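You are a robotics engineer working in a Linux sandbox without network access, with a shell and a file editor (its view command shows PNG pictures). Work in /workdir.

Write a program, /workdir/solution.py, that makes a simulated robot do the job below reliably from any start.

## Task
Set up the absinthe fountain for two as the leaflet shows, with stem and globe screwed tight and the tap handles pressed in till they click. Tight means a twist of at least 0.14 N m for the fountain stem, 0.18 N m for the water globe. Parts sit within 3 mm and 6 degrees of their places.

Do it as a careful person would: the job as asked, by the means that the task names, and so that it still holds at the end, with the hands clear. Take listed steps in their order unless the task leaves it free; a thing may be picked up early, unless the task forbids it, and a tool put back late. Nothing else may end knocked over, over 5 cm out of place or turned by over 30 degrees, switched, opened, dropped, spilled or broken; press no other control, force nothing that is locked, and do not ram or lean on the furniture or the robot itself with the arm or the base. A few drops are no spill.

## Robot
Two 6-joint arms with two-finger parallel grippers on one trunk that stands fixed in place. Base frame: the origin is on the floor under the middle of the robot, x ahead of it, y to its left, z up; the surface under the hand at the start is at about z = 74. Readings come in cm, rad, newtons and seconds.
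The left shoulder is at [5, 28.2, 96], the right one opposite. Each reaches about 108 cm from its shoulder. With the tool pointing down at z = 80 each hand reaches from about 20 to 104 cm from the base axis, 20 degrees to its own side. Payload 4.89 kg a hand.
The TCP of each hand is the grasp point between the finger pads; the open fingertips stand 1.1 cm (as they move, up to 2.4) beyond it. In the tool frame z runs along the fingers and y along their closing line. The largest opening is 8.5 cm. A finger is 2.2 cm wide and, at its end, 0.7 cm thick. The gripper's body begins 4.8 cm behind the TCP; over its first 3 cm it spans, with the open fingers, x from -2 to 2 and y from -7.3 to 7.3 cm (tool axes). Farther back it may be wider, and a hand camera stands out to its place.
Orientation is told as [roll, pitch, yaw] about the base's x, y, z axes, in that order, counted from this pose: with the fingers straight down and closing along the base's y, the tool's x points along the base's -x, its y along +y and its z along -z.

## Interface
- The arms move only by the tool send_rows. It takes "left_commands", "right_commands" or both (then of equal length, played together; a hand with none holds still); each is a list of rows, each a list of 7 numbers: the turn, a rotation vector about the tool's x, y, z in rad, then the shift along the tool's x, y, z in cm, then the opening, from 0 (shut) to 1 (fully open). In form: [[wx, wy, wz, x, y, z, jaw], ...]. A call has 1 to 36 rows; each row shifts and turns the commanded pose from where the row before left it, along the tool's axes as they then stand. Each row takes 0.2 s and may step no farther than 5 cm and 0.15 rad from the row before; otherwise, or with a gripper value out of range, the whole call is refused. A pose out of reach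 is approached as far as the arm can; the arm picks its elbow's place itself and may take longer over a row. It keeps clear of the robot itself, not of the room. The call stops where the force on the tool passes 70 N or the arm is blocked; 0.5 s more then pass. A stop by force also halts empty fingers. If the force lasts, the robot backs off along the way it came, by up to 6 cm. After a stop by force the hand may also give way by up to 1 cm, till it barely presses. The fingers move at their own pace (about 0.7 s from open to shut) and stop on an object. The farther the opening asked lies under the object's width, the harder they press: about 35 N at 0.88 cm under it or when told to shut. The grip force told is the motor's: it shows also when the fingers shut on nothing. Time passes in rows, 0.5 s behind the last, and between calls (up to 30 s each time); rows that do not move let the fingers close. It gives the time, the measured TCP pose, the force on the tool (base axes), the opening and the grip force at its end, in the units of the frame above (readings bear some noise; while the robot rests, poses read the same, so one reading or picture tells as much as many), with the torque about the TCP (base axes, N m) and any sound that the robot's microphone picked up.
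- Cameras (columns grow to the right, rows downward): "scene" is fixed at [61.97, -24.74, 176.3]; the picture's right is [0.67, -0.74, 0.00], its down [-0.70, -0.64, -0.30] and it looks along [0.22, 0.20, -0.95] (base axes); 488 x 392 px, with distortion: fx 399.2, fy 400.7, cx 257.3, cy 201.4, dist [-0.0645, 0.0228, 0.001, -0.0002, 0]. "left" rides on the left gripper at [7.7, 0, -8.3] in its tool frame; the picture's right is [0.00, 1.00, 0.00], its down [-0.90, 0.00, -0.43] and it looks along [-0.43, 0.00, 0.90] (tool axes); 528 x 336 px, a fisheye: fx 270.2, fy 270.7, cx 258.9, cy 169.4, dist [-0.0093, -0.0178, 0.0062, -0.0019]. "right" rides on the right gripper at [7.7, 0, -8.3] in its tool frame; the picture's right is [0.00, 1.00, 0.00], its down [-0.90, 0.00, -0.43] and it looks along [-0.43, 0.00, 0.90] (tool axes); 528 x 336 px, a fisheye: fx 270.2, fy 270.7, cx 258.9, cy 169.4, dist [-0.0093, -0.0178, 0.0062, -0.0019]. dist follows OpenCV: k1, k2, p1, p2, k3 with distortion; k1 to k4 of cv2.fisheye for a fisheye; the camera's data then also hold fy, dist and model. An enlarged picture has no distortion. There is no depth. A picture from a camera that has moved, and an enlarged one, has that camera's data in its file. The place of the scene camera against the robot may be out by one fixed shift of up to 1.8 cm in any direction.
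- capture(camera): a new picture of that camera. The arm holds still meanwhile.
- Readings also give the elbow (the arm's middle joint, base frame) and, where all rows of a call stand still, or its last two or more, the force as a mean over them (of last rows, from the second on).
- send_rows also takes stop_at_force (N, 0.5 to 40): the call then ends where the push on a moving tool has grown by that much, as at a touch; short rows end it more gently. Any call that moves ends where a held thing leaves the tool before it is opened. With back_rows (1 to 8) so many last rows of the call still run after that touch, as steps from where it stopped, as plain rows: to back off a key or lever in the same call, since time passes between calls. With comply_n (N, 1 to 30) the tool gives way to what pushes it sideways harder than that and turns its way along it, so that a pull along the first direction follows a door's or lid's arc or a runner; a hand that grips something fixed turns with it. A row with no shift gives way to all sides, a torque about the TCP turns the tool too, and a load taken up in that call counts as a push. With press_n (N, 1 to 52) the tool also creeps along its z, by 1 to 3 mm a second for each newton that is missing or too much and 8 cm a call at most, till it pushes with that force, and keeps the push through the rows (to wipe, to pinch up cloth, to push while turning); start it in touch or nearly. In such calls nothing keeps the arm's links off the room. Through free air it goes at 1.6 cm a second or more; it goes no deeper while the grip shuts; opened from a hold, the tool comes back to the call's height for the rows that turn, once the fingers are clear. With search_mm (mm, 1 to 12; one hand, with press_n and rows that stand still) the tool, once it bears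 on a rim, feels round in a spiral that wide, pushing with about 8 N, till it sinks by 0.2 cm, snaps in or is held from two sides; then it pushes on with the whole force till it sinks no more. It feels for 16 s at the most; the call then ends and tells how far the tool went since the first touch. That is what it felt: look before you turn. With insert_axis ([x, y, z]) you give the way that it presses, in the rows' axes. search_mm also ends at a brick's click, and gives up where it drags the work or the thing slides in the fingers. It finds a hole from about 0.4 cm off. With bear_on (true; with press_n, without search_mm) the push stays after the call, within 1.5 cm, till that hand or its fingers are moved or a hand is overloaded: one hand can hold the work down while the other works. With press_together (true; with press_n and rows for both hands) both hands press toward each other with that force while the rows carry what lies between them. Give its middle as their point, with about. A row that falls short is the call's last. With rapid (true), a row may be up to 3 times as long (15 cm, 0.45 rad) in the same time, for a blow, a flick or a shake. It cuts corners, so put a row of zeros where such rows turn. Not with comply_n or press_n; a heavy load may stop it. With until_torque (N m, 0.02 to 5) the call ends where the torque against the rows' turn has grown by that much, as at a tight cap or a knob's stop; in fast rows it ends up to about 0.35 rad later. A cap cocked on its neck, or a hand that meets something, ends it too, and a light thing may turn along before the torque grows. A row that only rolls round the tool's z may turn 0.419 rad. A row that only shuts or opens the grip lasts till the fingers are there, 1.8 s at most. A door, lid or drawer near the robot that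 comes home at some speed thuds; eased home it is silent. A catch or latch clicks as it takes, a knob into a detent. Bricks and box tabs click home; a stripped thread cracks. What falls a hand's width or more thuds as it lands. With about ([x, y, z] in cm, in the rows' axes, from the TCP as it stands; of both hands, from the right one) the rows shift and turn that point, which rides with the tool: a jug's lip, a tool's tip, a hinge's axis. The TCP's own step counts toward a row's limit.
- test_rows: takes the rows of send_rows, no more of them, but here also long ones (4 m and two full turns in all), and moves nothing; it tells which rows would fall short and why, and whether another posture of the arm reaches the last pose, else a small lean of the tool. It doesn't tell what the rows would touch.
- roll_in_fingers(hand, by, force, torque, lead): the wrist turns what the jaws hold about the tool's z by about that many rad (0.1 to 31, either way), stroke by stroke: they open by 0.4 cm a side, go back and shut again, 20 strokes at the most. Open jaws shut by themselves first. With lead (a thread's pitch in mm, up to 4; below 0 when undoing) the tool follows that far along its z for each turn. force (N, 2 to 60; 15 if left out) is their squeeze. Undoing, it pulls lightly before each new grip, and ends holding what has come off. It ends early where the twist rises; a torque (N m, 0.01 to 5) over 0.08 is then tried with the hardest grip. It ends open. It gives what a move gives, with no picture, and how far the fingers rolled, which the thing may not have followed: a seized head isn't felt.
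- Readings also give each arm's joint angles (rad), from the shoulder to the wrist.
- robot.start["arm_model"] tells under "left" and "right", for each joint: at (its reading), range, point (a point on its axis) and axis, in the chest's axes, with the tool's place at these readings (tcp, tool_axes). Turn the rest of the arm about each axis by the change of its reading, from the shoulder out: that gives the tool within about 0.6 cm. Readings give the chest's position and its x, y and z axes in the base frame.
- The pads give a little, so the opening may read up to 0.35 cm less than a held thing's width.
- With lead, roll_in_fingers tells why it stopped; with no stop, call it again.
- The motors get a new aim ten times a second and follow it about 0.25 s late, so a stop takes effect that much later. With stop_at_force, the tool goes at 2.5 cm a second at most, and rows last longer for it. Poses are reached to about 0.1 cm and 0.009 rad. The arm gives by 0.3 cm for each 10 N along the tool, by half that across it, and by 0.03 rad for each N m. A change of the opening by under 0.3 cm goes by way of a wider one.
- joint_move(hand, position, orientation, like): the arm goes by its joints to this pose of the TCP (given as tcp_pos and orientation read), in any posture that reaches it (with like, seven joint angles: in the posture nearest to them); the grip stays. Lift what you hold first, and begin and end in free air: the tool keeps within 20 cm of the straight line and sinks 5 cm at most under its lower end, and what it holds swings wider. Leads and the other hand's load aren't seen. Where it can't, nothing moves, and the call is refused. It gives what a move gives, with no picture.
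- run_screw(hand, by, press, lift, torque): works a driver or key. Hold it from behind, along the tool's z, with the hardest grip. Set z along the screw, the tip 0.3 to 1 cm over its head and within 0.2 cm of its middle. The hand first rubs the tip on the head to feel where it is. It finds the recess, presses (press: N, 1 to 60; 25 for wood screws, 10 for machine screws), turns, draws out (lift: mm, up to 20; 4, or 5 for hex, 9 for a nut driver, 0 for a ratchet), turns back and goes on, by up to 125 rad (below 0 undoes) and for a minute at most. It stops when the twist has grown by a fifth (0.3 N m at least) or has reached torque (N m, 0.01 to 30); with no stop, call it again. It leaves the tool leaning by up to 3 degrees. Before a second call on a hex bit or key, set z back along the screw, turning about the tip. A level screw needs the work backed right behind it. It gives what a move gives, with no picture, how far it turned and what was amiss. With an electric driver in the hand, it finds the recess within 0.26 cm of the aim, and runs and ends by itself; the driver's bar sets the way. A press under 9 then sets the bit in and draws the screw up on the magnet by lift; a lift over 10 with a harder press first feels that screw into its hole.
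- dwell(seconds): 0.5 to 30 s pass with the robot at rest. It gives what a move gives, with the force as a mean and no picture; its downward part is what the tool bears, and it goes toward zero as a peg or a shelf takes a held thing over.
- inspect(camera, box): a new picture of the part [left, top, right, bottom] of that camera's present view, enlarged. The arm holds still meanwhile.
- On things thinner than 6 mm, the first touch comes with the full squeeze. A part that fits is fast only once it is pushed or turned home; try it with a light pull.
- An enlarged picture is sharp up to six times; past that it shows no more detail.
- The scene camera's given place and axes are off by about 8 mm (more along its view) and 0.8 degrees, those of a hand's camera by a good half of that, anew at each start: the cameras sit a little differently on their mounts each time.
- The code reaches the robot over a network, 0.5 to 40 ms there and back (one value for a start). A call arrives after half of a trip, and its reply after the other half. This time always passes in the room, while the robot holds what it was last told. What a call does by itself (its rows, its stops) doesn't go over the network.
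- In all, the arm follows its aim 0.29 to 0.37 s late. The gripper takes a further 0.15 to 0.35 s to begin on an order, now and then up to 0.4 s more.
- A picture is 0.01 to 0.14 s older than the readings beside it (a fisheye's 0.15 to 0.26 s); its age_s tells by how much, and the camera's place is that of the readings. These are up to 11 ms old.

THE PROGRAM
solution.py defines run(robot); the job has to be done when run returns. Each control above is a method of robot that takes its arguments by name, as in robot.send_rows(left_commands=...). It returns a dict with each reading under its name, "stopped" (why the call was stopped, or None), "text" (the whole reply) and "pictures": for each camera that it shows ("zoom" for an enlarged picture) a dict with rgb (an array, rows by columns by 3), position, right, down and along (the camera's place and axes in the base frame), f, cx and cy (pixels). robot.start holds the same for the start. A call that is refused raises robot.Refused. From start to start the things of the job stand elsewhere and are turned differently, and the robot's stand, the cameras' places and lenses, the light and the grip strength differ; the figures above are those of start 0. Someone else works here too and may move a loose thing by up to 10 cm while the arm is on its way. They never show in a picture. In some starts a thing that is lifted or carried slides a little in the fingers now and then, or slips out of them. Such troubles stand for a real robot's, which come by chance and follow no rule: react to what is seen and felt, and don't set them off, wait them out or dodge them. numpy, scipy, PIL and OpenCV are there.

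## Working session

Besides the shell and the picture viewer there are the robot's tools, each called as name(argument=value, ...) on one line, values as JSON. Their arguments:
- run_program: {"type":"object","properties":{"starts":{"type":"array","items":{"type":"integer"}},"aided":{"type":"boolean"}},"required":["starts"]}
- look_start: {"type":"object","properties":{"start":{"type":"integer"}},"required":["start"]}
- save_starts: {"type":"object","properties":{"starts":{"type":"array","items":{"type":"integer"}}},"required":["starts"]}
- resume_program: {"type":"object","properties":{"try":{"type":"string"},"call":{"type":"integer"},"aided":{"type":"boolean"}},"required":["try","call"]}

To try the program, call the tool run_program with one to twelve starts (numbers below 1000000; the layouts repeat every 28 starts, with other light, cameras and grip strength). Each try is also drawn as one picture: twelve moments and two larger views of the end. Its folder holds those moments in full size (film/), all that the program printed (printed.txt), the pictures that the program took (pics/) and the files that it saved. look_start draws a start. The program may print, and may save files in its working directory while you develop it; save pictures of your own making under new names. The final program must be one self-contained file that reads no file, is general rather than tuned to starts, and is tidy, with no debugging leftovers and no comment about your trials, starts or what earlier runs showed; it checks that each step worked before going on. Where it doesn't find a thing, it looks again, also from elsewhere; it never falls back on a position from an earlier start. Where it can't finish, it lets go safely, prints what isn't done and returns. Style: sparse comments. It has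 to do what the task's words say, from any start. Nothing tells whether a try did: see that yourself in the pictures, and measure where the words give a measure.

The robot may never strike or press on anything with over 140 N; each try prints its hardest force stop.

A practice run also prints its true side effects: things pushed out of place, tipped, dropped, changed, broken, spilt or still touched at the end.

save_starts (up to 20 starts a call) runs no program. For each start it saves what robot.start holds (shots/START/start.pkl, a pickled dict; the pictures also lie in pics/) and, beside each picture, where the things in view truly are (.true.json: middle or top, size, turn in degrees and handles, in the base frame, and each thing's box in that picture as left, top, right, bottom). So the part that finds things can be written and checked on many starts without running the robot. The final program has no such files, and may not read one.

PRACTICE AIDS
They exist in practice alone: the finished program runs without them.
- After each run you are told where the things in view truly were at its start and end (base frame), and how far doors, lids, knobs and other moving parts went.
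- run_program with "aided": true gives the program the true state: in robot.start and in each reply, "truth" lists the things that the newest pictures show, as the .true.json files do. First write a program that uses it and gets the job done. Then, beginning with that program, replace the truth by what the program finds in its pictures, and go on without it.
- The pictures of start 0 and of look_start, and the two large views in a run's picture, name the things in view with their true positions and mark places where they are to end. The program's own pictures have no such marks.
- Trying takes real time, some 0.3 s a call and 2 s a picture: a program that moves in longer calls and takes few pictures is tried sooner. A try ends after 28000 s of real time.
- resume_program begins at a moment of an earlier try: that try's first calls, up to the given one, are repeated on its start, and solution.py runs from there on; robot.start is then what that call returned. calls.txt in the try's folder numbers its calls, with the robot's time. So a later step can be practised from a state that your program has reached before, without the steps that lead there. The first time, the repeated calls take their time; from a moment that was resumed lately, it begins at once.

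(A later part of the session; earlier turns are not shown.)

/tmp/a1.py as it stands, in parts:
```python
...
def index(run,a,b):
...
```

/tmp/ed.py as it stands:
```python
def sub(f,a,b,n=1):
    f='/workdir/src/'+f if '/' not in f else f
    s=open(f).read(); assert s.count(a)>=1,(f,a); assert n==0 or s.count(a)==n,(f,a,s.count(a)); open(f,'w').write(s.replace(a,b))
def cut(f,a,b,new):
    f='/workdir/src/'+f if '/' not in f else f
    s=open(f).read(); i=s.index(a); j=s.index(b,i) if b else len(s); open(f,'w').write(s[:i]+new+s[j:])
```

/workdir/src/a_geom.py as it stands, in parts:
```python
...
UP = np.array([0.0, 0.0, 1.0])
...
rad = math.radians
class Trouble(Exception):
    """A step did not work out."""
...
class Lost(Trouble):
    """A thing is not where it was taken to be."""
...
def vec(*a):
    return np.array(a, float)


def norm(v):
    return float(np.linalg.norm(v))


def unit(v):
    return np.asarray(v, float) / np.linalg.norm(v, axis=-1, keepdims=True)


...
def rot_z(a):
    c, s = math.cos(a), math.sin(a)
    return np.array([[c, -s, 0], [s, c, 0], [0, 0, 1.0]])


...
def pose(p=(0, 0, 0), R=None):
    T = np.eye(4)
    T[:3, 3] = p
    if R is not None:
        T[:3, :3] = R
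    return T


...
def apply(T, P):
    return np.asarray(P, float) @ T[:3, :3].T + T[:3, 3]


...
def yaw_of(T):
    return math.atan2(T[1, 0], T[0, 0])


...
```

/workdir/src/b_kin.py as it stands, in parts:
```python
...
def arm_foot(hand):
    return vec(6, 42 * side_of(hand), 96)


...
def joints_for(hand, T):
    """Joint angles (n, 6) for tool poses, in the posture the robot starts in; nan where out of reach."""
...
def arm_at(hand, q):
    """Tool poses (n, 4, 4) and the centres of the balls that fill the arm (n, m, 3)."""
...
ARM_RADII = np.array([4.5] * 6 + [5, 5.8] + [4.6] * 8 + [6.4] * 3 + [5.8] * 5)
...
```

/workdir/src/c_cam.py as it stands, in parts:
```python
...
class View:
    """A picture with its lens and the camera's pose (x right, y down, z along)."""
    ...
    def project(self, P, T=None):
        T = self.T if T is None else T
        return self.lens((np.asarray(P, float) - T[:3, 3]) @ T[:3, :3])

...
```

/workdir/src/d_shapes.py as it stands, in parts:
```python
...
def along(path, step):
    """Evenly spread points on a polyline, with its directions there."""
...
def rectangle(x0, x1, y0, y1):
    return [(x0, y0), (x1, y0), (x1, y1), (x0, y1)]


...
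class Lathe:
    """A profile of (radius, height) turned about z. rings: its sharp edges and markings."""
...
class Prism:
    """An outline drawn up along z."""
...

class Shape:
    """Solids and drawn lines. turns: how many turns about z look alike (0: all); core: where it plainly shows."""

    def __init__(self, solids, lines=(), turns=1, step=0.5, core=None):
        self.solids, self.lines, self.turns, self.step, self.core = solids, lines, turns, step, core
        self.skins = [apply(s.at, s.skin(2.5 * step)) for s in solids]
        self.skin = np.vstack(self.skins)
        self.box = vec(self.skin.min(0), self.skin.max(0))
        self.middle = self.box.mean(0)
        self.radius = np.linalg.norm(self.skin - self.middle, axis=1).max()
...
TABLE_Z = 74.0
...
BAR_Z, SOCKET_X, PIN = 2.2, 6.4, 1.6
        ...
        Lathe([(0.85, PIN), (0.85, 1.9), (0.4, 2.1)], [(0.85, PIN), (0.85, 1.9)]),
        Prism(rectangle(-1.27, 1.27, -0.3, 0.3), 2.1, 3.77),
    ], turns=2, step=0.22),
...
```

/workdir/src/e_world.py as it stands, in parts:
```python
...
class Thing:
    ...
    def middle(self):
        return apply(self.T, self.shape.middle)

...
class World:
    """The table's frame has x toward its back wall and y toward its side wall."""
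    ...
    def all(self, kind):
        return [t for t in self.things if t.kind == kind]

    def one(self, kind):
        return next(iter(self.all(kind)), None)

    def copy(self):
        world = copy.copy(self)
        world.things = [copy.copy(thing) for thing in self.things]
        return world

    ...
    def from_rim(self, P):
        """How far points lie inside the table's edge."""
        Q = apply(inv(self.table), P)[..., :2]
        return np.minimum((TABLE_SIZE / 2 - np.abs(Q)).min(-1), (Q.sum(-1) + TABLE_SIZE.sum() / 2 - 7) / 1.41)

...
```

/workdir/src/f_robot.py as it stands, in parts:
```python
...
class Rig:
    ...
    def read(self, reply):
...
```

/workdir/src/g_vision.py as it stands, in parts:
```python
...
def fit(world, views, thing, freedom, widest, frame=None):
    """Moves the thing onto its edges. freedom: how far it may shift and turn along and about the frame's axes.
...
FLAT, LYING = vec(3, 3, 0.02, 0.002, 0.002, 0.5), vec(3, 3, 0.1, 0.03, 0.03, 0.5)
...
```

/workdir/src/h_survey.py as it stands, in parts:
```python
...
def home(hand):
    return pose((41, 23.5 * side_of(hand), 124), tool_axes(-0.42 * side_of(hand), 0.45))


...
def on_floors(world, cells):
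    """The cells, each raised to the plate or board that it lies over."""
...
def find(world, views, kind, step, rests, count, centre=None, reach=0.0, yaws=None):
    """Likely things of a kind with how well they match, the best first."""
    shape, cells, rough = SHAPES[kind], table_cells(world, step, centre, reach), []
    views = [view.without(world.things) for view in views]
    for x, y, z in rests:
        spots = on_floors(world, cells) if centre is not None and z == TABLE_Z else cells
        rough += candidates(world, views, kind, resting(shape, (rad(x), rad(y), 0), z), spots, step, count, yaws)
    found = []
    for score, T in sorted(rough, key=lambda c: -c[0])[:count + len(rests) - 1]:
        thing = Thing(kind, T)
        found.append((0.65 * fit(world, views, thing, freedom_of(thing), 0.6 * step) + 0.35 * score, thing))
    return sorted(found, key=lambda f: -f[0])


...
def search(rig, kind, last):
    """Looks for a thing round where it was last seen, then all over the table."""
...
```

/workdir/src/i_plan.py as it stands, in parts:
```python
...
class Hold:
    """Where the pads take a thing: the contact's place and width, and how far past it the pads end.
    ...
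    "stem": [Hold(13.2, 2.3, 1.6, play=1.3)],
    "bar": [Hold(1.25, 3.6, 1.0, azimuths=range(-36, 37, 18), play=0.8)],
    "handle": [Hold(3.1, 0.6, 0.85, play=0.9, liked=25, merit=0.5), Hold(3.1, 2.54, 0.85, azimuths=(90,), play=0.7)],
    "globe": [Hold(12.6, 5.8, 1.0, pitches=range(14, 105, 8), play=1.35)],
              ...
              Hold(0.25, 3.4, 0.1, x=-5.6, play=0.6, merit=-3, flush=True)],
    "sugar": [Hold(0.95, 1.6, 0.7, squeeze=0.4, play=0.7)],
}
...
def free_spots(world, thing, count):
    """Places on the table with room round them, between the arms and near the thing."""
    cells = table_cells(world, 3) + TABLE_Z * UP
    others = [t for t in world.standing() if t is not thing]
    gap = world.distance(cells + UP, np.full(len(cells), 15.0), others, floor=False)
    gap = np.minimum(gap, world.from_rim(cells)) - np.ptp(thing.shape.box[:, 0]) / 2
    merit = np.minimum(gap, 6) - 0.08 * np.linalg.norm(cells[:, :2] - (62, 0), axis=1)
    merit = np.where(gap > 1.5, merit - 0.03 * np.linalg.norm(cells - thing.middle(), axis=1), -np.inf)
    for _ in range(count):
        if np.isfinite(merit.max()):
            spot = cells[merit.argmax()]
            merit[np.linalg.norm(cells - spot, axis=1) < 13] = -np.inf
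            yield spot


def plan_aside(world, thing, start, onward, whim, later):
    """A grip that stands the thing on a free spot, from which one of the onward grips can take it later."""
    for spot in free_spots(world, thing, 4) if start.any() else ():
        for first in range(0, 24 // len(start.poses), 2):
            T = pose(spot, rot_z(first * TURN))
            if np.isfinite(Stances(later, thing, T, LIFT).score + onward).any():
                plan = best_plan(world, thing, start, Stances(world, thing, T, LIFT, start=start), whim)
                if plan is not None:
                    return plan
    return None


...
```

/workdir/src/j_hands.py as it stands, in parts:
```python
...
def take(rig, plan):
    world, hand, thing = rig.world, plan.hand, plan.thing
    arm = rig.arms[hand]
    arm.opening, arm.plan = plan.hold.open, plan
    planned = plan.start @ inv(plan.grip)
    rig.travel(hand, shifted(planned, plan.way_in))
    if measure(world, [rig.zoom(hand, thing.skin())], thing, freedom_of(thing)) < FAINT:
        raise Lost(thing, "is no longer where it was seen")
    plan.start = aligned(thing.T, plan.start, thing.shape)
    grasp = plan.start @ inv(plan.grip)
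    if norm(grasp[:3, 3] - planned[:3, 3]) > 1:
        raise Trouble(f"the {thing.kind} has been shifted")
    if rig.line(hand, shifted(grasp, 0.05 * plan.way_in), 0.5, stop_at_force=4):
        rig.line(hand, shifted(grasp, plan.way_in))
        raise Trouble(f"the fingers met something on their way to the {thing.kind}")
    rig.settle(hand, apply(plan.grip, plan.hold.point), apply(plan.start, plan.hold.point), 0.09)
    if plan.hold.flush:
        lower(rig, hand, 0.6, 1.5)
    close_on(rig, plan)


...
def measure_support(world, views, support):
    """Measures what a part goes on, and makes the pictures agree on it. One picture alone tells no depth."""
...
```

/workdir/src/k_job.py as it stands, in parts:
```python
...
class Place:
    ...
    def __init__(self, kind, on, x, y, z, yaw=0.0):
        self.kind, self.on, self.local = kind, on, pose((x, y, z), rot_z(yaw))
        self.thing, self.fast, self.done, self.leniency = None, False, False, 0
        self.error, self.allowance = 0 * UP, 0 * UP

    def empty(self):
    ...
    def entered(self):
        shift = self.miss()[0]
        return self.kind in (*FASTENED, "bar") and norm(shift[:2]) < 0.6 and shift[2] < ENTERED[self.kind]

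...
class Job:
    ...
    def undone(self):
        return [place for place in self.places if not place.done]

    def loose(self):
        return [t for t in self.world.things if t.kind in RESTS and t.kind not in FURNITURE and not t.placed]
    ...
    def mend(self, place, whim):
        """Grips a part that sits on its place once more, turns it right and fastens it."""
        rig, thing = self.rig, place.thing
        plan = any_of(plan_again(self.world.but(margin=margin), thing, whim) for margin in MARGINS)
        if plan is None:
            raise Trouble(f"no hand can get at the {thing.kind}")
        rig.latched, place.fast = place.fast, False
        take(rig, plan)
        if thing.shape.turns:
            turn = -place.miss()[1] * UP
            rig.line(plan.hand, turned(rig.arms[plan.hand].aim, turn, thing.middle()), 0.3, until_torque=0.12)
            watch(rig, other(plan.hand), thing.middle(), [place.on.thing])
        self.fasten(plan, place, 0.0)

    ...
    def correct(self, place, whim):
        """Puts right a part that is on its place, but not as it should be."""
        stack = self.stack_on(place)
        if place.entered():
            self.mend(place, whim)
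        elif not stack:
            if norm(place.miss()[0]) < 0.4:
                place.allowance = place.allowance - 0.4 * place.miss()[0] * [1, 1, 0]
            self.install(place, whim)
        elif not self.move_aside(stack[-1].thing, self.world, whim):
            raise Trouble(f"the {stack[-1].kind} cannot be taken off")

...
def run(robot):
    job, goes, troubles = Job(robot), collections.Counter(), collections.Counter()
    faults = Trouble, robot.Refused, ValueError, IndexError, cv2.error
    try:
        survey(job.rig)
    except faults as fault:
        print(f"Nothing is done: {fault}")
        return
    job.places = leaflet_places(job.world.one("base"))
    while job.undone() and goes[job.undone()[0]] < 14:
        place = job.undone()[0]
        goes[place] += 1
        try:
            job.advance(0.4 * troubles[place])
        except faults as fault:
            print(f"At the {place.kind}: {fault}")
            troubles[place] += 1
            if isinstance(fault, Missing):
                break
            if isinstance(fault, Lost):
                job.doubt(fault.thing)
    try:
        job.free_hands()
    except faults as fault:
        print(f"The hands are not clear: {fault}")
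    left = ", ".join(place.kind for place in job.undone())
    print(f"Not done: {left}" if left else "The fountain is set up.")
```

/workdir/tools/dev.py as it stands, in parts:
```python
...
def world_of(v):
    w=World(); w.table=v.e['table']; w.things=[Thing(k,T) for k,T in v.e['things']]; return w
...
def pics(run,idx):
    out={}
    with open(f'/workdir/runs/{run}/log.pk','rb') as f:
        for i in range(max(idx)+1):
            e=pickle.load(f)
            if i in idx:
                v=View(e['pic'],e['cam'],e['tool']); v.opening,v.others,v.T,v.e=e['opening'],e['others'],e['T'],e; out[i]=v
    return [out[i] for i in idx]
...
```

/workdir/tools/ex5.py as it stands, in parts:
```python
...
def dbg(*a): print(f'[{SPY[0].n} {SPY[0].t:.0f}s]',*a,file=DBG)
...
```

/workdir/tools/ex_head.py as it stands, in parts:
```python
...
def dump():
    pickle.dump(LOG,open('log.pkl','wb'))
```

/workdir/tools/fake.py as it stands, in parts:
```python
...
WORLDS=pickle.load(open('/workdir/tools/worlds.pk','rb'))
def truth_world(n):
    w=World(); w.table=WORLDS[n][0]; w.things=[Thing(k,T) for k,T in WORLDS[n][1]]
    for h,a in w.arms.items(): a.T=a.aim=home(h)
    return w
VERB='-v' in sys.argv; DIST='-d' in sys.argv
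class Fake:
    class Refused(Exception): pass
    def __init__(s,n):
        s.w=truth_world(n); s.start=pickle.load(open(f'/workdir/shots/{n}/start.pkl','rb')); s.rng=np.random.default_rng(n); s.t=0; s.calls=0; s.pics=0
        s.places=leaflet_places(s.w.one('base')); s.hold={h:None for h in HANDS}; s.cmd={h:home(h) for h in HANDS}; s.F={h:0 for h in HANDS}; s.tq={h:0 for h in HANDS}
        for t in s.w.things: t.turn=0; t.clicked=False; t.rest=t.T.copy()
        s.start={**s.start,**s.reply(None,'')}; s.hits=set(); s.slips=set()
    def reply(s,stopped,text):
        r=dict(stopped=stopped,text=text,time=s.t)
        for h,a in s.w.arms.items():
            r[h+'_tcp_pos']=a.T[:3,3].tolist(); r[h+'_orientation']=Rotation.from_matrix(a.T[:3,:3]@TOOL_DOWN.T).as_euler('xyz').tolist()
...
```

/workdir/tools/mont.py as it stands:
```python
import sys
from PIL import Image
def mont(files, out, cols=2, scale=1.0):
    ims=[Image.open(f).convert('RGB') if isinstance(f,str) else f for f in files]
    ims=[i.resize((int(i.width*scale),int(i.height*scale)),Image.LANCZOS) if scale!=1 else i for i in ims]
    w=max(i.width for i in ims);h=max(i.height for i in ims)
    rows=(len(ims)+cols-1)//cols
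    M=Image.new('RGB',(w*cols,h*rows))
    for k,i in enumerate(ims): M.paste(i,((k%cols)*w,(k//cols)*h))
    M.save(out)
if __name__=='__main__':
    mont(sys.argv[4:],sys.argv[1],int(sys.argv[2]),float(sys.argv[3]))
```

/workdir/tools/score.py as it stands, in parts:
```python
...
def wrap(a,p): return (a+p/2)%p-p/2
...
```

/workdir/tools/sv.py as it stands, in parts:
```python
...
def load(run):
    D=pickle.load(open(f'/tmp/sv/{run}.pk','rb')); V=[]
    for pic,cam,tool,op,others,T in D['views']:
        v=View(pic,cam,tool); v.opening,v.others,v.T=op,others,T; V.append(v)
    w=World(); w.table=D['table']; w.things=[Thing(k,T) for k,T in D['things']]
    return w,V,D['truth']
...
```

View /workdir/view/hd.png

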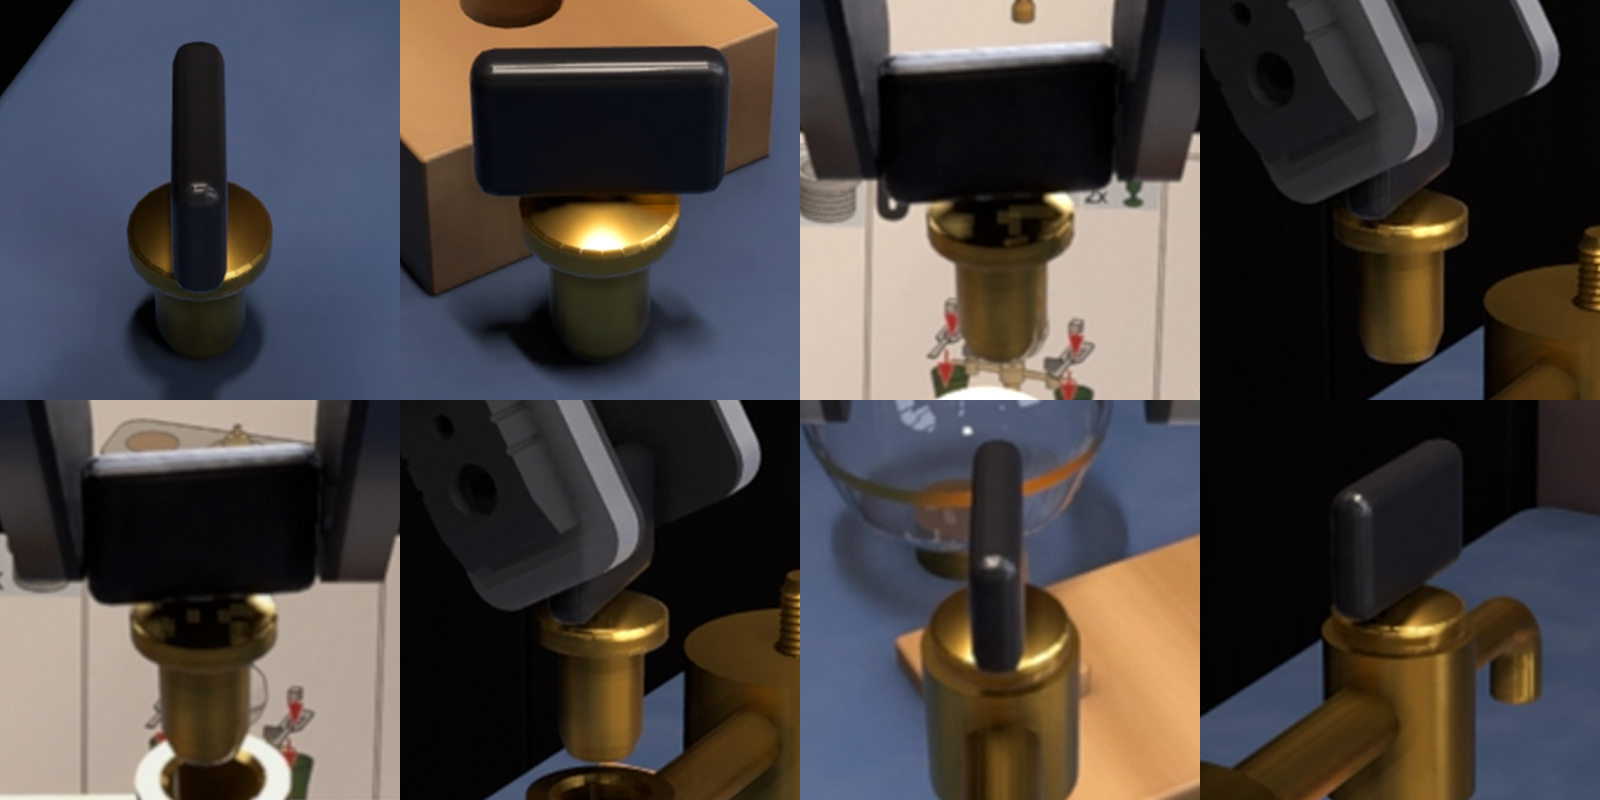

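```bash
cd /workdir; export OMP_NUM_THREADS=1; cat > /tmp/e1.py <<'E'
exec(open('/tmp/ed.py').read())
sub('d_shapes.py','''class Shape:
    """Solids and drawn lines.''','''class Slab(Prism):
    """A box with edges rounded by r, so that only its outline shows."""

    def __init__(self, length, width, z0, z1, r):
        super().__init__(rectangle(-length / 2, length / 2, -width / 2, width / 2), z0, z1)
        self.r, self.middle, self.half = r, self.box.mean(0), np.ptp(self.box, axis=0) / 2 - r

    def distance(self, P):
        d = np.abs(P - self.middle) - self.half
        return np.linalg.norm(np.maximum(d, 0), axis=1) + np.minimum(d.max(1), 0) - self.r

    def edges(self, eye, step):
        out = []
        for k, a, b in itertools.product(range(3), (1, -1), (1, -1)):
            way, m, n = np.roll(np.eye(3), -k, 0) * [[1], [a], [b]]
            centre = self.middle + (m + n) * self.half
            side = unit(np.cross(way, eye - centre))
            if (side @ m) * (side @ n) > 0:
                centre = centre + self.r * np.sign(side @ m) * side
                out.append(along([centre - way * self.half, centre + way * self.half], step))
        return out


class Shape:
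    """Solids and drawn lines.''')
sub('d_shapes.py','Prism(rectangle(-1.27, 1.27, -0.3, 0.3), 2.1, 3.77),','Slab(2.6, 0.6, 2.2, 3.8, 0.2),')
E
python /tmp/e1.py
cat > /tmp/hcol.py <<'E'
exec(open('/workdir/tools/dev.py').read())
import re
out=[]
for run in sorted(os.path.basename(p) for p in glob.glob('/workdir/runs/01[3-7]_start*')) if (os:=__import__('os')) else []:
    idx={}
    for l in open(f'/workdir/runs/{run}/dbg.txt'):
        m=re.search(r'fit handle \[([\d, ]+)\]',l)
        if m: idx[tuple(map(int,m[1].split(',')))]=1
    need=sorted({i for k in idx for i in k})
    if not need: continue
    P=dict(zip(need,pics(run,need)))
    for k in idx:
        out.append((run,k,[dict(P[i].e) for i in k]))
    print(run,len(idx),flush=True)
pickle.dump(out,open('/tmp/handles.pk','wb'))
E
timeout 500 python /tmp/hcol.py; ls -la /tmp/handles.pk
```

```text
013_start0 10
013_start10 12
013_start17 10
013_start4 11
014_start1 59
014_start2 10
014_start3 10
014_start5 10
014_start7 10
015_start8 85
016_start13 10
016_start14 10
016_start15 10
016_start16 10
016_start18 10
016_start9 10
017_start1 10
017_start11 10
017_start19 10
017_start2 10
017_start6 8
017_start8 38
-rw-r--r-- 1 agent agent 527714354 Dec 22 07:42 /tmp/handles.pk
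```

```bash
cd /workdir; export OMP_NUM_THREADS=1; cat > /tmp/hev.py <<'E'
exec(open('/workdir/tools/dev.py').read())
D=pickle.load(open('/tmp/handles.pk','rb'))
cases=[]; seen=collections.Counter()
for run,k,es in D:
    seen[run]+=1
    if seen[run]>12: continue
    V=[]
    for e in es:
        v=View(e['pic'],e['cam'],e['tool']); v.opening,v.others,v.T,v.e=e['opening'],e['others'],e['T'],e; V.append(v)
    H=[u for e in es for u in e['truth'] if u['name']=='tap handle']
    if not H: continue
    c=min(H,key=lambda u:norm(V[0].project(np.array([u['centre']]))[0]-V[0].size/2))
    w=world_of(V[0]); 
    if not w.all('handle'): continue
    t=min(w.all('handle'),key=lambda t:norm(t.middle()-c['centre']))
    if c['tilt']>10 or norm(t.middle()-c['centre'])>1: continue
    cases.append((run,k,V,w,t,t.T.copy(),c))
del D
print(len(cases))
def shape(s): return Shape([Lathe([(0.46, 0), (0.55, 0.15), (0.55, PIN)], [(0.46, 0)]),Lathe([(0.85, PIN), (0.85, 1.9), (0.4, 2.1)], [(0.85, PIN), (0.85, 1.9)]),s],turns=2,step=0.22)
def ev(name,s):
    sh=shape(s); R={1:[],2:[]}
    for run,k,V,w,t,T,c in cases:
        t.shape=sh
        for dy in (-3,3):
            t.T=T@pose(R=rot_z(rad(dy)))
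            if len(V)==1: share=fit(w,V,t,FLAT,0.3)
            else: share=fit(w,V,t,vec(.3,.3,.3,.05,.05,.15),0.25)
            e=math.degrees(wrap(yaw_of(t.T)-rad(c['yaw']),math.pi)); R[len(V)].append((e,share,*(t.middle()-c['centre'])))
    for n,r in R.items():
        r=np.array(r); print(name,n,len(r),'yaw rms %.2f p95 %.1f max %.1f share %.3f'%(np.sqrt((r[:,0]**2).mean()),np.percentile(abs(r[:,0]),95),abs(r[:,0]).max(),r[:,1].mean()),'pos',r[:,2:].mean(0).round(3),r[:,2:].std(0).round(3),flush=True)
ev('old',Prism(rectangle(-1.27, 1.27, -0.3, 0.3), 2.1, 3.77))
for a in [(2.6,.6,2.2,3.8,.2),(2.6,.6,2.1,3.8,.2),(2.6,.6,2.0,3.8,.2),(2.6,.6,2.1,3.8,.25),(2.54,.6,2.1,3.8,.2)]: ev(a,Slab(*a))
E
timeout 570 python /tmp/hev.py
```

```text
209
old 1 90 yaw rms 1.70 p95 3.3 max 7.9 share 0.567 pos [ 0.026 -0.008 -0.007] [0.053 0.065 0.046]
old 2 328 yaw rms 2.87 p95 6.3 max 10.0 share 0.464 pos [0.007 0.005 0.05 ] [0.089 0.056 0.063]
(2.6, 0.6, 2.2, 3.8, 0.2) 1 90 yaw rms 0.87 p95 1.7 max 5.1 share 0.636 pos [ 0.021 -0.008  0.008] [0.054 0.062 0.046]
(2.6, 0.6, 2.2, 3.8, 0.2) 2 328 yaw rms 3.39 p95 7.4 max 12.0 share 0.523 pos [-0.003 -0.002  0.05 ] [0.076 0.053 0.056]
(2.6, 0.6, 2.1, 3.8, 0.2) 1 90 yaw rms 0.95 p95 2.4 max 4.7 share 0.642 pos [ 0.028 -0.007  0.008] [0.053 0.059 0.046]
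(2.6, 0.6, 2.1, 3.8, 0.2) 2 328 yaw rms 2.73 p95 5.8 max 9.5 share 0.536 pos [-0.001 -0.001  0.071] [0.078 0.054 0.053]
(2.6, 0.6, 2.0, 3.8, 0.2) 1 90 yaw rms 1.39 p95 3.1 max 8.1 share 0.632 pos [ 0.026 -0.008  0.008] [0.054 0.059 0.046]
(2.6, 0.6, 2.0, 3.8, 0.2) 2 328 yaw rms 3.33 p95 6.9 max 12.6 share 0.508 pos [0.001 0.001 0.077] [0.079 0.055 0.057]
(2.6, 0.6, 2.1, 3.8, 0.25) 1 90 yaw rms 1.24 p95 2.5 max 5.4 share 0.641 pos [ 0.027 -0.007  0.009] [0.052 0.06  0.046]
(2.6, 0.6, 2.1, 3.8, 0.25) 2 328 yaw rms 2.82 p95 6.4 max 10.8 share 0.545 pos [-0.004 -0.003  0.071] [0.075 0.054 0.053]
(2.54, 0.6, 2.1, 3.8, 0.2) 1 90 yaw rms 1.00 p95 2.3 max 4.9 share 0.640 pos [ 0.027 -0.007  0.009] [0.053 0.061 0.046]
(2.54, 0.6, 2.1, 3.8, 0.2) 2 328 yaw rms 2.60 p95 5.6 max 9.6 share 0.546 pos [-0.005 -0.002  0.074] [0.071 0.054 0.051]
```

```bash
cd /workdir; export OMP_NUM_THREADS=1; python - <<'E'
s=open('/tmp/hev.py').read()
s=s[:s.index('def ev(')]+'''
sh=shape(Slab(2.56,.6,2.15,3.8,.21))
for run,k,V,w,t,T,c in cases:
    t.shape=sh; es=[]
    if len(V)==2:
        b=w.one('bar'); measure_support(w,V,b) if b is not None else 0
    for dy in (-3,3):
        t.T=T@pose(R=rot_z(rad(dy)))
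        share=fit(w,V,t,FLAT,0.3) if len(V)==1 else fit(w,V,t,vec(.3,.3,.3,.05,.05,.15),0.25)
        es.append(round(math.degrees(wrap(yaw_of(t.T)-rad(c['yaw']),math.pi)),1))
    print(run,k,V[0].e['tag'],[round(v.opening,1) for v in V],'prior',round(math.degrees(wrap(yaw_of(T)-rad(c['yaw']),math.pi)),1),es,round(share,2),'***' if max(map(abs,es))>3 else '')
'''
open('/tmp/hev2.py','w').write(s)
E
timeout 570 python /tmp/hev2.py > /tmp/hev2.txt; grep -c . /tmp/hev2.txt; grep '\*\*\*' /tmp/hev2.txt; echo; grep '\[.*2\.[45].*\] prior' /tmp/hev2.txt
```

```text
88
013_start0 (62, 63) measure_load [8.5, 0.6] prior -0.1 [1.5, 3.9] 0.49 ***
013_start0 (73, 74) measure_load [0.6, 8.5] prior -1.2 [-3.7, 0.4] 0.5 ***
013_start0 (242, 243) check [8.5, 8.5] prior -1.5 [-3.1, 2.4] 0.5 ***
013_start10 (80, 81) measure_load [0.6, 8.5] prior -0.6 [-4.1, -2.8] 0.58 ***
013_start17 (59, 60) measure_load [0.6, 8.5] prior 0.3 [-4.6, -0.4] 0.55 ***
013_start4 (77, 78) measure_load [0.6, 8.5] prior -0.4 [-9.0, 2.6] 0.57 ***
013_start4 (194, 195) check [8.5, 8.5] prior 0.7 [-2.3, 3.7] 0.1 ***
014_start2 (64, 65) measure_load [0.6, 8.5] prior 0.4 [-3.0, 12.9] 0.57 ***
014_start3 (50, 51) measure_load [8.5, 0.6] prior -0.8 [0.8, 5.7] 0.48 ***
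014_start3 (52, 53) measure_load [8.5, 0.6] prior -1.2 [0.9, 3.6] 0.49 ***
014_start3 (61, 62) measure_load [0.6, 8.5] prior 0.1 [-1.6, 3.3] 0.57 ***
014_start3 (63, 64) measure_load [0.6, 8.5] prior 0.3 [0.4, 3.9] 0.56 ***
014_start5 (84, 85) measure_load [0.6, 8.5] prior -0.2 [1.1, 4.7] 0.51 ***
014_start5 (86, 87) measure_load [0.6, 8.5] prior 0.4 [-2.0, 5.3] 0.49 ***
014_start5 (251, 252) check [8.5, 8.5] prior -2.1 [0.5, 3.5] 0.48 ***
014_start7 (54, 55) measure_load [8.5, 0.6] prior 0.4 [3.4, 3.0] 0.53 ***
014_start7 (63, 64) measure_load [0.6, 8.5] prior 0.3 [-9.0, 0.0] 0.58 ***
014_start7 (65, 66) measure_load [0.6, 8.5] prior 0.2 [-4.9, 0.6] 0.54 ***
015_start8 (124, 125) measure_load [0.6, 8.5] prior -1.1 [0.7, 3.3] 0.51 ***
015_start8 (126, 127) measure_load [0.6, 8.5] prior -1.4 [-12.0, 0.3] 0.5 ***
015_start8 (128, 129) measure_load [0.6, 8.5] prior -0.2 [-10.5, 4.7] 0.48 ***
015_start8 (130, 131) measure_load [0.6, 8.5] prior -0.2 [-11.0, 3.9] 0.5 ***

013_start0 (59,) take [2.4] prior 0.2 [-0.5, -0.5] 0.68 
013_start0 (64, 65) check [8.5, 2.4] prior -0.3 [0.3, 0.4] 0.62 
013_start0 (70,) take [2.4] prior 4.6 [0.9, 0.2] 0.62 
013_start0 (75, 76) check [2.4, 8.5] prior -0.3 [-2.5, 1.4] 0.63 
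013_start10 (49,) take [2.4] prior 1.5 [0.4, 0.4] 0.67 
013_start10 (59,) take [2.4] prior 2.6 [-0.5, -0.5] 0.59 
013_start10 (64, 65) check [2.4, 8.5] prior -0.1 [0.0, 1.1] 0.59 
013_start10 (84, 85) check [2.4, 8.5] prior -1.0 [-1.0, -0.9] 0.66 
013_start17 (56,) take [2.4] prior 4.4 [0.6, 0.2] 0.65 
013_start17 (61, 62) check [2.4, 8.5] prior -1.0 [0.2, 0.5] 0.67 
013_start17 (67,) take [2.4] prior 2.8 [-0.2, -0.3] 0.65 
013_start17 (72, 73) check [2.4, 8.5] prior 0.2 [-0.1, 0.2] 0.63 
013_start4 (63,) take [2.4] prior 1.2 [0.9, 0.9] 0.67 
013_start4 (68, 69) check [2.4, 8.5] prior 0.9 [1.5, 1.7] 0.59 
013_start4 (74,) take [2.5] prior 1.1 [0.0, 0.0] 0.69 
013_start4 (79, 80) check [2.4, 8.5] prior -0.4 [-0.4, -0.0] 0.64 
014_start1 (63, 64) check [2.4, 8.5] prior -0.5 [-0.4, 0.6] 0.64 
014_start1 (69,) take [2.4] prior -1.3 [-0.5, -0.5] 0.63 
014_start2 (51,) take [2.4] prior -4.2 [0.3, 0.4] 0.65 
014_start2 (61,) take [2.5] prior 8.1 [0.7, 0.8] 0.61 
014_start3 (54, 55) check [8.5, 2.4] prior -0.8 [0.4, 0.7] 0.62 
014_start3 (60,) take [2.4] prior -8.2 [0.2, 0.2] 0.65 
014_start3 (65, 66) check [2.4, 8.5] prior -0.5 [-0.6, 0.5] 0.65 
014_start5 (83,) take [2.4] prior 2.0 [0.8, 1.2] 0.61 
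014_start5 (88, 89) check [2.4, 8.5] prior 0.7 [-0.0, 0.9] 0.56 
014_start7 (51,) take [2.4] prior 2.2 [-0.1, -0.1] 0.69 
014_start7 (56, 57) check [8.5, 2.4] prior -0.2 [-0.6, 0.4] 0.64 
014_start7 (62,) take [2.5] prior 7.6 [0.7, 0.7] 0.57 
014_start7 (67, 68) check [2.4, 8.5] prior 0.4 [0.2, 0.6] 0.67 
015_start8 (121,) take [2.5] prior -1.8 [0.1, 0.1] 0.7 Traceback (most recent call last):
  File "/tmp/hev2.py", line 26, in <module>
    b=w.one('bar'); measure_support(w,V,b) if b is not None else 0
                    ~~~~~~~~~~~~~~~^^^^^^^
  File "/workdir/src/j_hands.py", line 93, in measure_support
    raise Lost(support, "is no longer at its place")
Lost: the bar is no longer at its place
```

```bash
cd /workdir; export OMP_NUM_THREADS=1; grep -n "FLOORS" src/*.py; cat > /tmp/e2.py <<'E'
exec(open('/tmp/ed.py').read())
sub('d_shapes.py','Slab(2.6, 0.6, 2.2, 3.8, 0.2),','Slab(2.56, 0.6, 2.15, 3.8, 0.21),')
sub('i_plan.py','''    "bar": [Hold(1.25, 3.6, 1.0, azimuths=range(-36, 37, 18), play=0.8)],
    "handle": [Hold(3.1, 0.6, 0.85, play=0.9, liked=25, merit=0.5),''','''    "bar": [Hold(1.25, 3.35, 1.0, azimuths=(-22.5, 22.5), play=0.95), Hold(1.25, 3.6, 1.0, play=0.8, merit=-2)],
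    "handle": [Hold(3.1, 0.6, 0.85, play=0.9, liked=25, merit=1.5),''')
sub('i_plan.py','''"sugar": [Hold(0.95, 1.6, 0.7, squeeze=0.4, play=0.7)],''','''"sugar": [Hold(0.95, 1.6, 0.7, pitches=(0, 12, 22, 30, *range(36, 87, 4)), squeeze=0.4, play=0.7)],''')
cut('i_plan.py','''    merit = np.minimum(gap, 6)''','''def plan_aside''','''    far = distance.cdist(cells[:, :2], [(62, 0), thing.middle()[:2], arm_foot("left")[:2], arm_foot("right")[:2]])
    merit = np.minimum(gap, 5) - far[:, :2] @ (0.08, 0.03) - 0.25 * np.maximum(far[:, 2:].min(1) - 82, 0)
    merit[gap < 0.8] = -np.inf
    for _ in range(count):
        if np.isfinite(merit.max()):
            spot = cells[merit.argmax()]
            merit[np.linalg.norm(cells - spot, axis=1) < 10] = -np.inf
            yield spot


''')
sub('i_plan.py','for spot in free_spots(world, thing, 4) if','for spot in free_spots(world, thing, 8) if')
sub('j_hands.py','''raise Trouble(f"the {thing.kind} has been shifted")''','''raise Lost(thing, "has been shifted")''')
sub('k_job.py','''        rig.latched, place.fast = place.fast, False
''','''        rig.latched = place.fast = False
''')
sub('k_job.py','''        if place.entered():
            self.mend''','''        if place.kind == "handle" and place.fast:
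            place.given_up = True
        elif place.entered():
            self.mend''')
sub('k_job.py','''        self.error, self.allowance = 0 * UP, 0 * UP
''','''        self.error, self.allowance, self.given_up = 0 * UP, 0 * UP, False
''')
sub('k_job.py','if not place.done]\n\n    def loose','if not place.done and not place.given_up]\n\n    def loose')
sub('k_job.py','''for place in job.undone())
''','''for place in job.places if not place.done)
''')
sub('k_job.py','''"""Puts right a part that is on its place, but not as it should be."""''','''"""Puts right a part that is on its place, but not as it should be. A latched handle is not forced."""''')
E
python /tmp/e2.py; grep -n "on_floors" -A3 src/h_survey.py
```

```text
src/c_cam.py:7:FLOORS = ("base", "board")
src/c_cam.py:90:            if thing.kind in FLOORS:
src/g_vision.py:269:    outer, floors = shape.skin[spread(shape.skin, 14)] - shape.middle, [t for t in world.things if t.kind in FLOORS]
src/h_survey.py:57:    for floor in (thing for thing in world.things if thing.kind in FLOORS):
55:def on_floors(world, cells):
56-    """The cells, each raised to the plate or board that it lies over."""
57-    for floor in (thing for thing in world.things if thing.kind in FLOORS):
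58-        plate = floor.shape.solids[0]
--
69:        spots = on_floors(world, cells) if centre is not None and z == TABLE_Z else cells
70-        rough += candidates(world, views, kind, resting(shape, (rad(x), rad(y), 0), z), spots, step, count, yaws)
71-    found = []
72-    for score, T in sorted(rough, key=lambda c: -c[0])[:count + len(rests) - 1]:
```

```bash
cd /workdir; export OMP_NUM_THREADS=1; cat > /tmp/e3.py <<'E'
exec(open('/tmp/ed.py').read())
sub('h_survey.py','''    for x, y, z in rests:
        spots = on_floors(world, cells) if centre is not None and z == TABLE_Z else cells
''','''    floors = on_floors(world, cells)
    for x, y, z in rests:
        spots = cells if z > TABLE_Z else floors[floors[:, 2] == 0] if centre is None else floors
''')
sub('/workdir/tools/fake.py','''    for h,a in w.arms.items(): a.T=a.aim=home(h)
    return w
''','''    for h,a in w.arms.items(): a.T=a.aim=home(h)
    if seed:
        rng=np.random.default_rng(seed*100+n); c=w.table[:3,3]
        M=pose(c+rng.uniform(-2.5,2.5,3)*[1,1.6,0],rot_z(rng.uniform(-.05,.05)))@pose(-c); w.table=M@w.table
        for t in w.things: t.T=M@t.T
        for t in w.things:
            if t.kind in('leaflet','board','stem','globe','drying block','spoon rest','spoon'): continue
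            for _ in range(30):
                T=pose(t.T[:3,3]+rng.uniform(-3,3,3)*[1,1,0],rot_z(rng.uniform(-.22,.22) if t.kind=='base' else rng.uniform(-3,3))@t.T[:3,:3]); P=apply(T,t.shape.skin)
                if w.from_rim(P).min()>2 and w.distance(P,np.full(len(P),4.),[u for u in w.things if u is not t],False).min()>3: t.T=T; break
        b=w.one('base').T; print('  base',b[:2,3].round(),round(math.degrees(yaw_of(b))))
    return w
''')
sub('/workdir/tools/fake.py','''def truth_world(n):
    w=World()''','''def truth_world(n):
    seed,n=divmod(n,100)
    w=World()''')
sub('/workdir/tools/fake.py',"shots/{n}/","shots/{n%100}/")
E
python /tmp/e3.py; cat tools/sv2.py; (timeout 560 python tools/fake.py 6 8 19 101 102 103 104 105 > /tmp/fa.txt 2>&1 &) ; timeout 560 python tools/fake.py 106 108 109 111 113 116 > /tmp/fb.txt 2>&1; cat /tmp/fa.txt /tmp/fb.txt
```

```text
"""Replays the survey's finder for some kinds on recent logs. usage: sv2.py kinds runs"""
exec(open('/workdir/tools/dev.py').read())
def survey_of(run):
    E=[]
    with open(f'/workdir/runs/{run}/log.pk','rb') as f:
        while len({e['cam'] for e in E if e['tag']!='survey'})<2: E.append(pickle.load(f))
    mounts={e['cam']:inv(e['tool'])@e['T'] for e in E if e['tag']!='survey' or len(e['things'])>2}
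    V=[]
    for e in E:
        if len(e['things'])<=2 and e['cam']!='scene' and e['pic'].get('model')=='fisheye':
            v=View(e['pic'],e['cam'],e['tool']); v.opening,v.others,v.T,v.e=e['opening'],e['others'],e['tool']@mounts[e['cam']],e; V.append(v)
    e=next(e for e in E if len(e['things'])>2); w=World(); w.table=e['table']; w.things=[Thing(k,T) for k,T in e['things']]
    return w,V,[u for e in E for u in e['truth']]
if __name__=='__main__':
  for run in sys.argv[2:]:
    w,V,truth=survey_of(run); every=w.things; out=[]
    for kind in sys.argv[1].split(','):
        w.things=[t for t in every if t.kind not in list(RESTS)[list(RESTS).index(kind):]]
        r=find(w,V,kind,RESTS[kind][0],RESTS[kind][1],4 if kind in PAIRS else 3)
        out.append(kind+' '+' '.join(f"{s:.2f}"+('' if min(norm(u['centre']-t.middle()) for u in truth if KIND.get(u['name'])==kind)<.8 else 'x') for s,t in r))
    print(run,len(V),*out,flush=True)
== 6
The fountain is set up.
  sug:R30f> ste:L54 a120 bar:R46 han:L38h1 han:L38h1 glo:L54 a90 bas:L46 lid:L46 gla:L46 gla:R46 spo:L38h1 spo:L38h1 sug:L52 sug:R44
  sim 1045s calls 354 pics 190 cpu 41s {'plan_move': 20, 'trapped_parts': 13, 'put': 7} OK 
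== 8
The fountain is set up.
  ste:R38 a135 glo:R46> bar:L30 han:L22 han:L30 glo:R30 a135 bas:L22 lid:L22 gla:R46 gla:L46 spo:L38 spo:R30 sug:L52f sug:L48
  sim 970s calls 323 pics 190 cpu 42s {'plan_move': 21, 'trapped_parts': 11, 'put': 7} OK 
== 19
The fountain is set up.
  ste:L38 a135 bar:L38 han:R22 han:L22 glo:L38 a135 bas:L22 lid:R22 gla:L54 gla:R46 spo:R38 spo:R38 sug:R44 sug:L48
  sim 937s calls 308 pics 183 cpu 38s {'plan_move': 18, 'trapped_parts': 8, 'put': 8} OK 
  base [89. 14.] 96
== 101
The fountain is set up.
  ste:L38 a135 bar:L38 han:L30 han:L22 glo:L46 a135 bas:L22 lid:L22 gla:R46 gla:R54 spo:L38h1 spo:L38h1 sug:R56f sug:L44
  sim 962s calls 310 pics 183 cpu 43s {'plan_move': 21, 'trapped_parts': 11, 'put': 10} OK 
  base [88.  9.] -101
== 102
The fountain is set up.
  lid:L38> ste:L38 a135 bar:L38 han:L30 han:L30 glo:L46 a135 bas:L22 lid:L22 gla:L70 gla:L46 spo:L30 spo:R38 sug:L48f sug:R44
  sim 1004s calls 324 pics 190 cpu 51s {'plan_move': 25, 'trapped_parts': 11, 'put': 12} OK 
  base [86. -9.] -79
== 103
The fountain is set up.
  ste:R38 a135 bar:R38 han:R30 han:L30 glo:R46 a135 bas:R22 lid:R22 gla:R46 gla:R46 spo:R38 spo:R38 sug:R48 sug:L44
  sim 958s calls 312 pics 183 cpu 48s {'plan_move': 24, 'trapped_parts': 11, 'put': 11} OK 
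  base [88. -6.] 177
== 104
  HIT table vantage
  HIT table vantage
  HIT table vantage
  HIT table vantage
  HIT table vantage
At the stem: the stem was not between the fingers as planned
  HIT table vantage
  HIT table vantage
  HIT table vantage
  HIT table vantage
  HIT table vantage
At the stem: the stem was not between the fingers as planned
  HIT table take
  HIT table take
  HIT table vantage
  HIT table vantage
  HIT table vantage
  HIT table vantage
  HIT table vantage
At the stem: the stem was not between the fingers as planned
  HIT table take
  HIT table take
  HIT table take
  HIT table set_down
  HIT table set_down
  HIT table set_down
  HIT table set_down
  HIT table set_down
Not done: stem, bar, handle, handle, globe, basket, lid, glass, glass, spoon, spoon, sugar, sugar
  gla:L46> spo:R38fh2> sug:R22> ste:R45rough> gla:R54f> spo:R38fh2> sug:R22f> ste:R45rough> gla:L22f> spo:L38fh3> sug:L22f> ste:R45rough> gla:R70> spo:R22fh2>
  sim 795s calls 222 pics 108 cpu 82s {'go_home': 5, 'plan_move': 34, 'trapped_parts': 32, 'vantage': 6, 'set_down': 8} OFF ['stem', 'bar', 'handle', 'handle', 'globe', 'basket', 'lid', 'glass', 'glass', 'spoon', 'spoon', 'sugar', 'sugar']
  base [84.  8.] -96
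== 105
The fountain is set up.
  sug:L30> ste:L38 a135 bar:L38 han:L22 han:L12 glo:L38 a135 bas:L22 lid:L22 gla:L54 gla:L46 spo:R38 spo:R38 sug:L44 sug:R44
  sim 1001s calls 324 pics 190 cpu 41s {'plan_move': 20, 'trapped_parts': 10, 'put': 8} OK 
  base [96. -2.] 65
== 106
The fountain is set up.
  sug:R30f> ste:R54 a105 bar:R38 han:R54f han:L38h1 glo:L62 a75 glo:R62> a90 bas:R46 lid:R46 gla:L54 gla:R46 spo:L38h1 spo:L38h1 sug:L52 sug:R48
  sim 1109s calls 371 pics 203 cpu 45s {'plan_move': 21, 'trapped_parts': 14, 'put': 8} OK 
  base [72. -8.] -178
== 108
At the globe: the globe cannot be taken to its place as it was seen
At the globe: the globe cannot be taken to its place as it was seen
At the globe: the globe cannot be taken to its place as it was seen
At the globe: the globe cannot be taken to its place as it was seen
At the globe: the globe cannot be taken to its place as it was seen
At the globe: the globe cannot be taken to its place as it was seen
At the globe: the globe cannot be taken to its place as it was seen
At the globe: the globe cannot be taken to its place as it was seen
At the globe: the globe cannot be taken to its place as it was seen
At the globe: the globe cannot be taken to its place as it was seen
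At the globe: the globe cannot be taken to its place as it was seen
At the globe: the globe cannot be taken to its place as it was seen
At the globe: the globe cannot be taken to its place as it was seen
At the globe: the globe cannot be taken to its place as it was seen
Not done: globe, basket, lid, glass, glass, spoon, spoon, sugar, sugar
  ste:L54 (blind) (blind) a135 (blind) bar:L30 (blind) (blind) han:L22 (blind) (blind) han:L38h1 (blind) (blind) (blind) (blind) (blind) (blind) (blind) (blind) (blind) (blind) (blind) (blind) (blind) (blind) (blind) (blind) (blind) (blind) (blind) (blind) (blind) (blind) (blind) (blind) (blind) (blind) (blind) (blind) (blind) (blind) (blind) (blind) (blind) (blind) (blind) (blind) (blind) (blind) (blind) (blind) (blind) (blind) (blind) (blind) (blind) (blind) (blind) (blind) (blind) (blind) (blind) (blind) (blind) (blind)
  sim 689s calls 216 pics 156 cpu 191s {'plan_move': 142, 'trapped_parts': 127, 'vantage': 41, 'search': 41} OFF ['globe', 'basket', 'lid', 'glass', 'glass', 'spoon', 'spoon', 'sugar', 'sugar']
  base [95. 12.] -85
== 109
The fountain is set up.
  ste:L38 a120 bar:L38 han:L38h1 han:L46 glo:L62 a105 bas:L38 lid:L38 gla:R46 gla:R46> gla:L46 spo:R38 spo:R54f sug:L52 sug:L44
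  sim 1034s calls 341 pics 190 cpu 39s {'plan_move': 18, 'trapped_parts': 8, 'put': 8} OK 
  base [79.  8.] -135
== 111
The fountain is set up.
  ste:L38 a135 bar:R12 han:L22 han:L22 glo:L38 a135 bas:L22 lid:L22 gla:L46 gla:L46 spo:L38 spo:L38 sug:L52f sug:R44
  sim 946s calls 310 pics 183 cpu 45s {'plan_move': 24, 'trapped_parts': 12, 'put': 9} OK 
  base [87.  5.] 95
== 113
The fountain is set up.
  ste:L38 a135 bar:L38f han:L38 han:L22 glo:L38 a120 bas:L22 lid:L30 gla:L54 gla:R54 spo:L38h1 spo:L38h1 sug:R44 sug:L44
  sim 971s calls 318 pics 183 cpu 37s {'plan_move': 18, 'trapped_parts': 8, 'put': 8} OK 
  base [89. 12.] 94
== 116
The fountain is set up.
  ste:L38 a135 bar:L38 han:L38 han:L22 glo:L46 a135 bas:R46 lid:L30 gla:R46 gla:R62 spo:L38h1 spo:L38h1 sug:R48 sug:R56f
  sim 954s calls 309 pics 183 cpu 37s {'plan_move': 18, 'trapped_parts': 9, 'put': 8} OK 
```

```bash
cd /workdir; export OMP_NUM_THREADS=1; cat > /tmp/h.py <<'E'
exec(open('/workdir/tools/dev.py').read())
q=joints_for('right',home('right')); T,arm=arm_at('right',q); print(q, (arm[0][:,1]-ARM_RADII-1).round(1))
W=pickle.load(open('/workdir/tools/worlds.pk','rb'))
for n in (4,8,14,11): print(W[n][0][:3,3], math.degrees(yaw_of(W[n][0])))
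E
python /tmp/h.py
```

```text
[[ 0.031 -0.53   1.868  1.759  1.405 -0.353]] [-47.  -47.1 -47.3 -47.4 -47.6 -47.7 -48.4 -49.3 -49.1 -40.6 -33.7 -33.8 -33.5 -33.4 -33.8 -32.6 -50.1 -43.1 -35.6 -35.6 -35.5 -35.4 -35.3 -35.2]
[ 91. -16.  74.] -90.0
[ 81. -16.  74.] -90.0
[ 80.705 -16.84   74.   ] -91.0
[88.981 11.356 74.   ] -47.0
```

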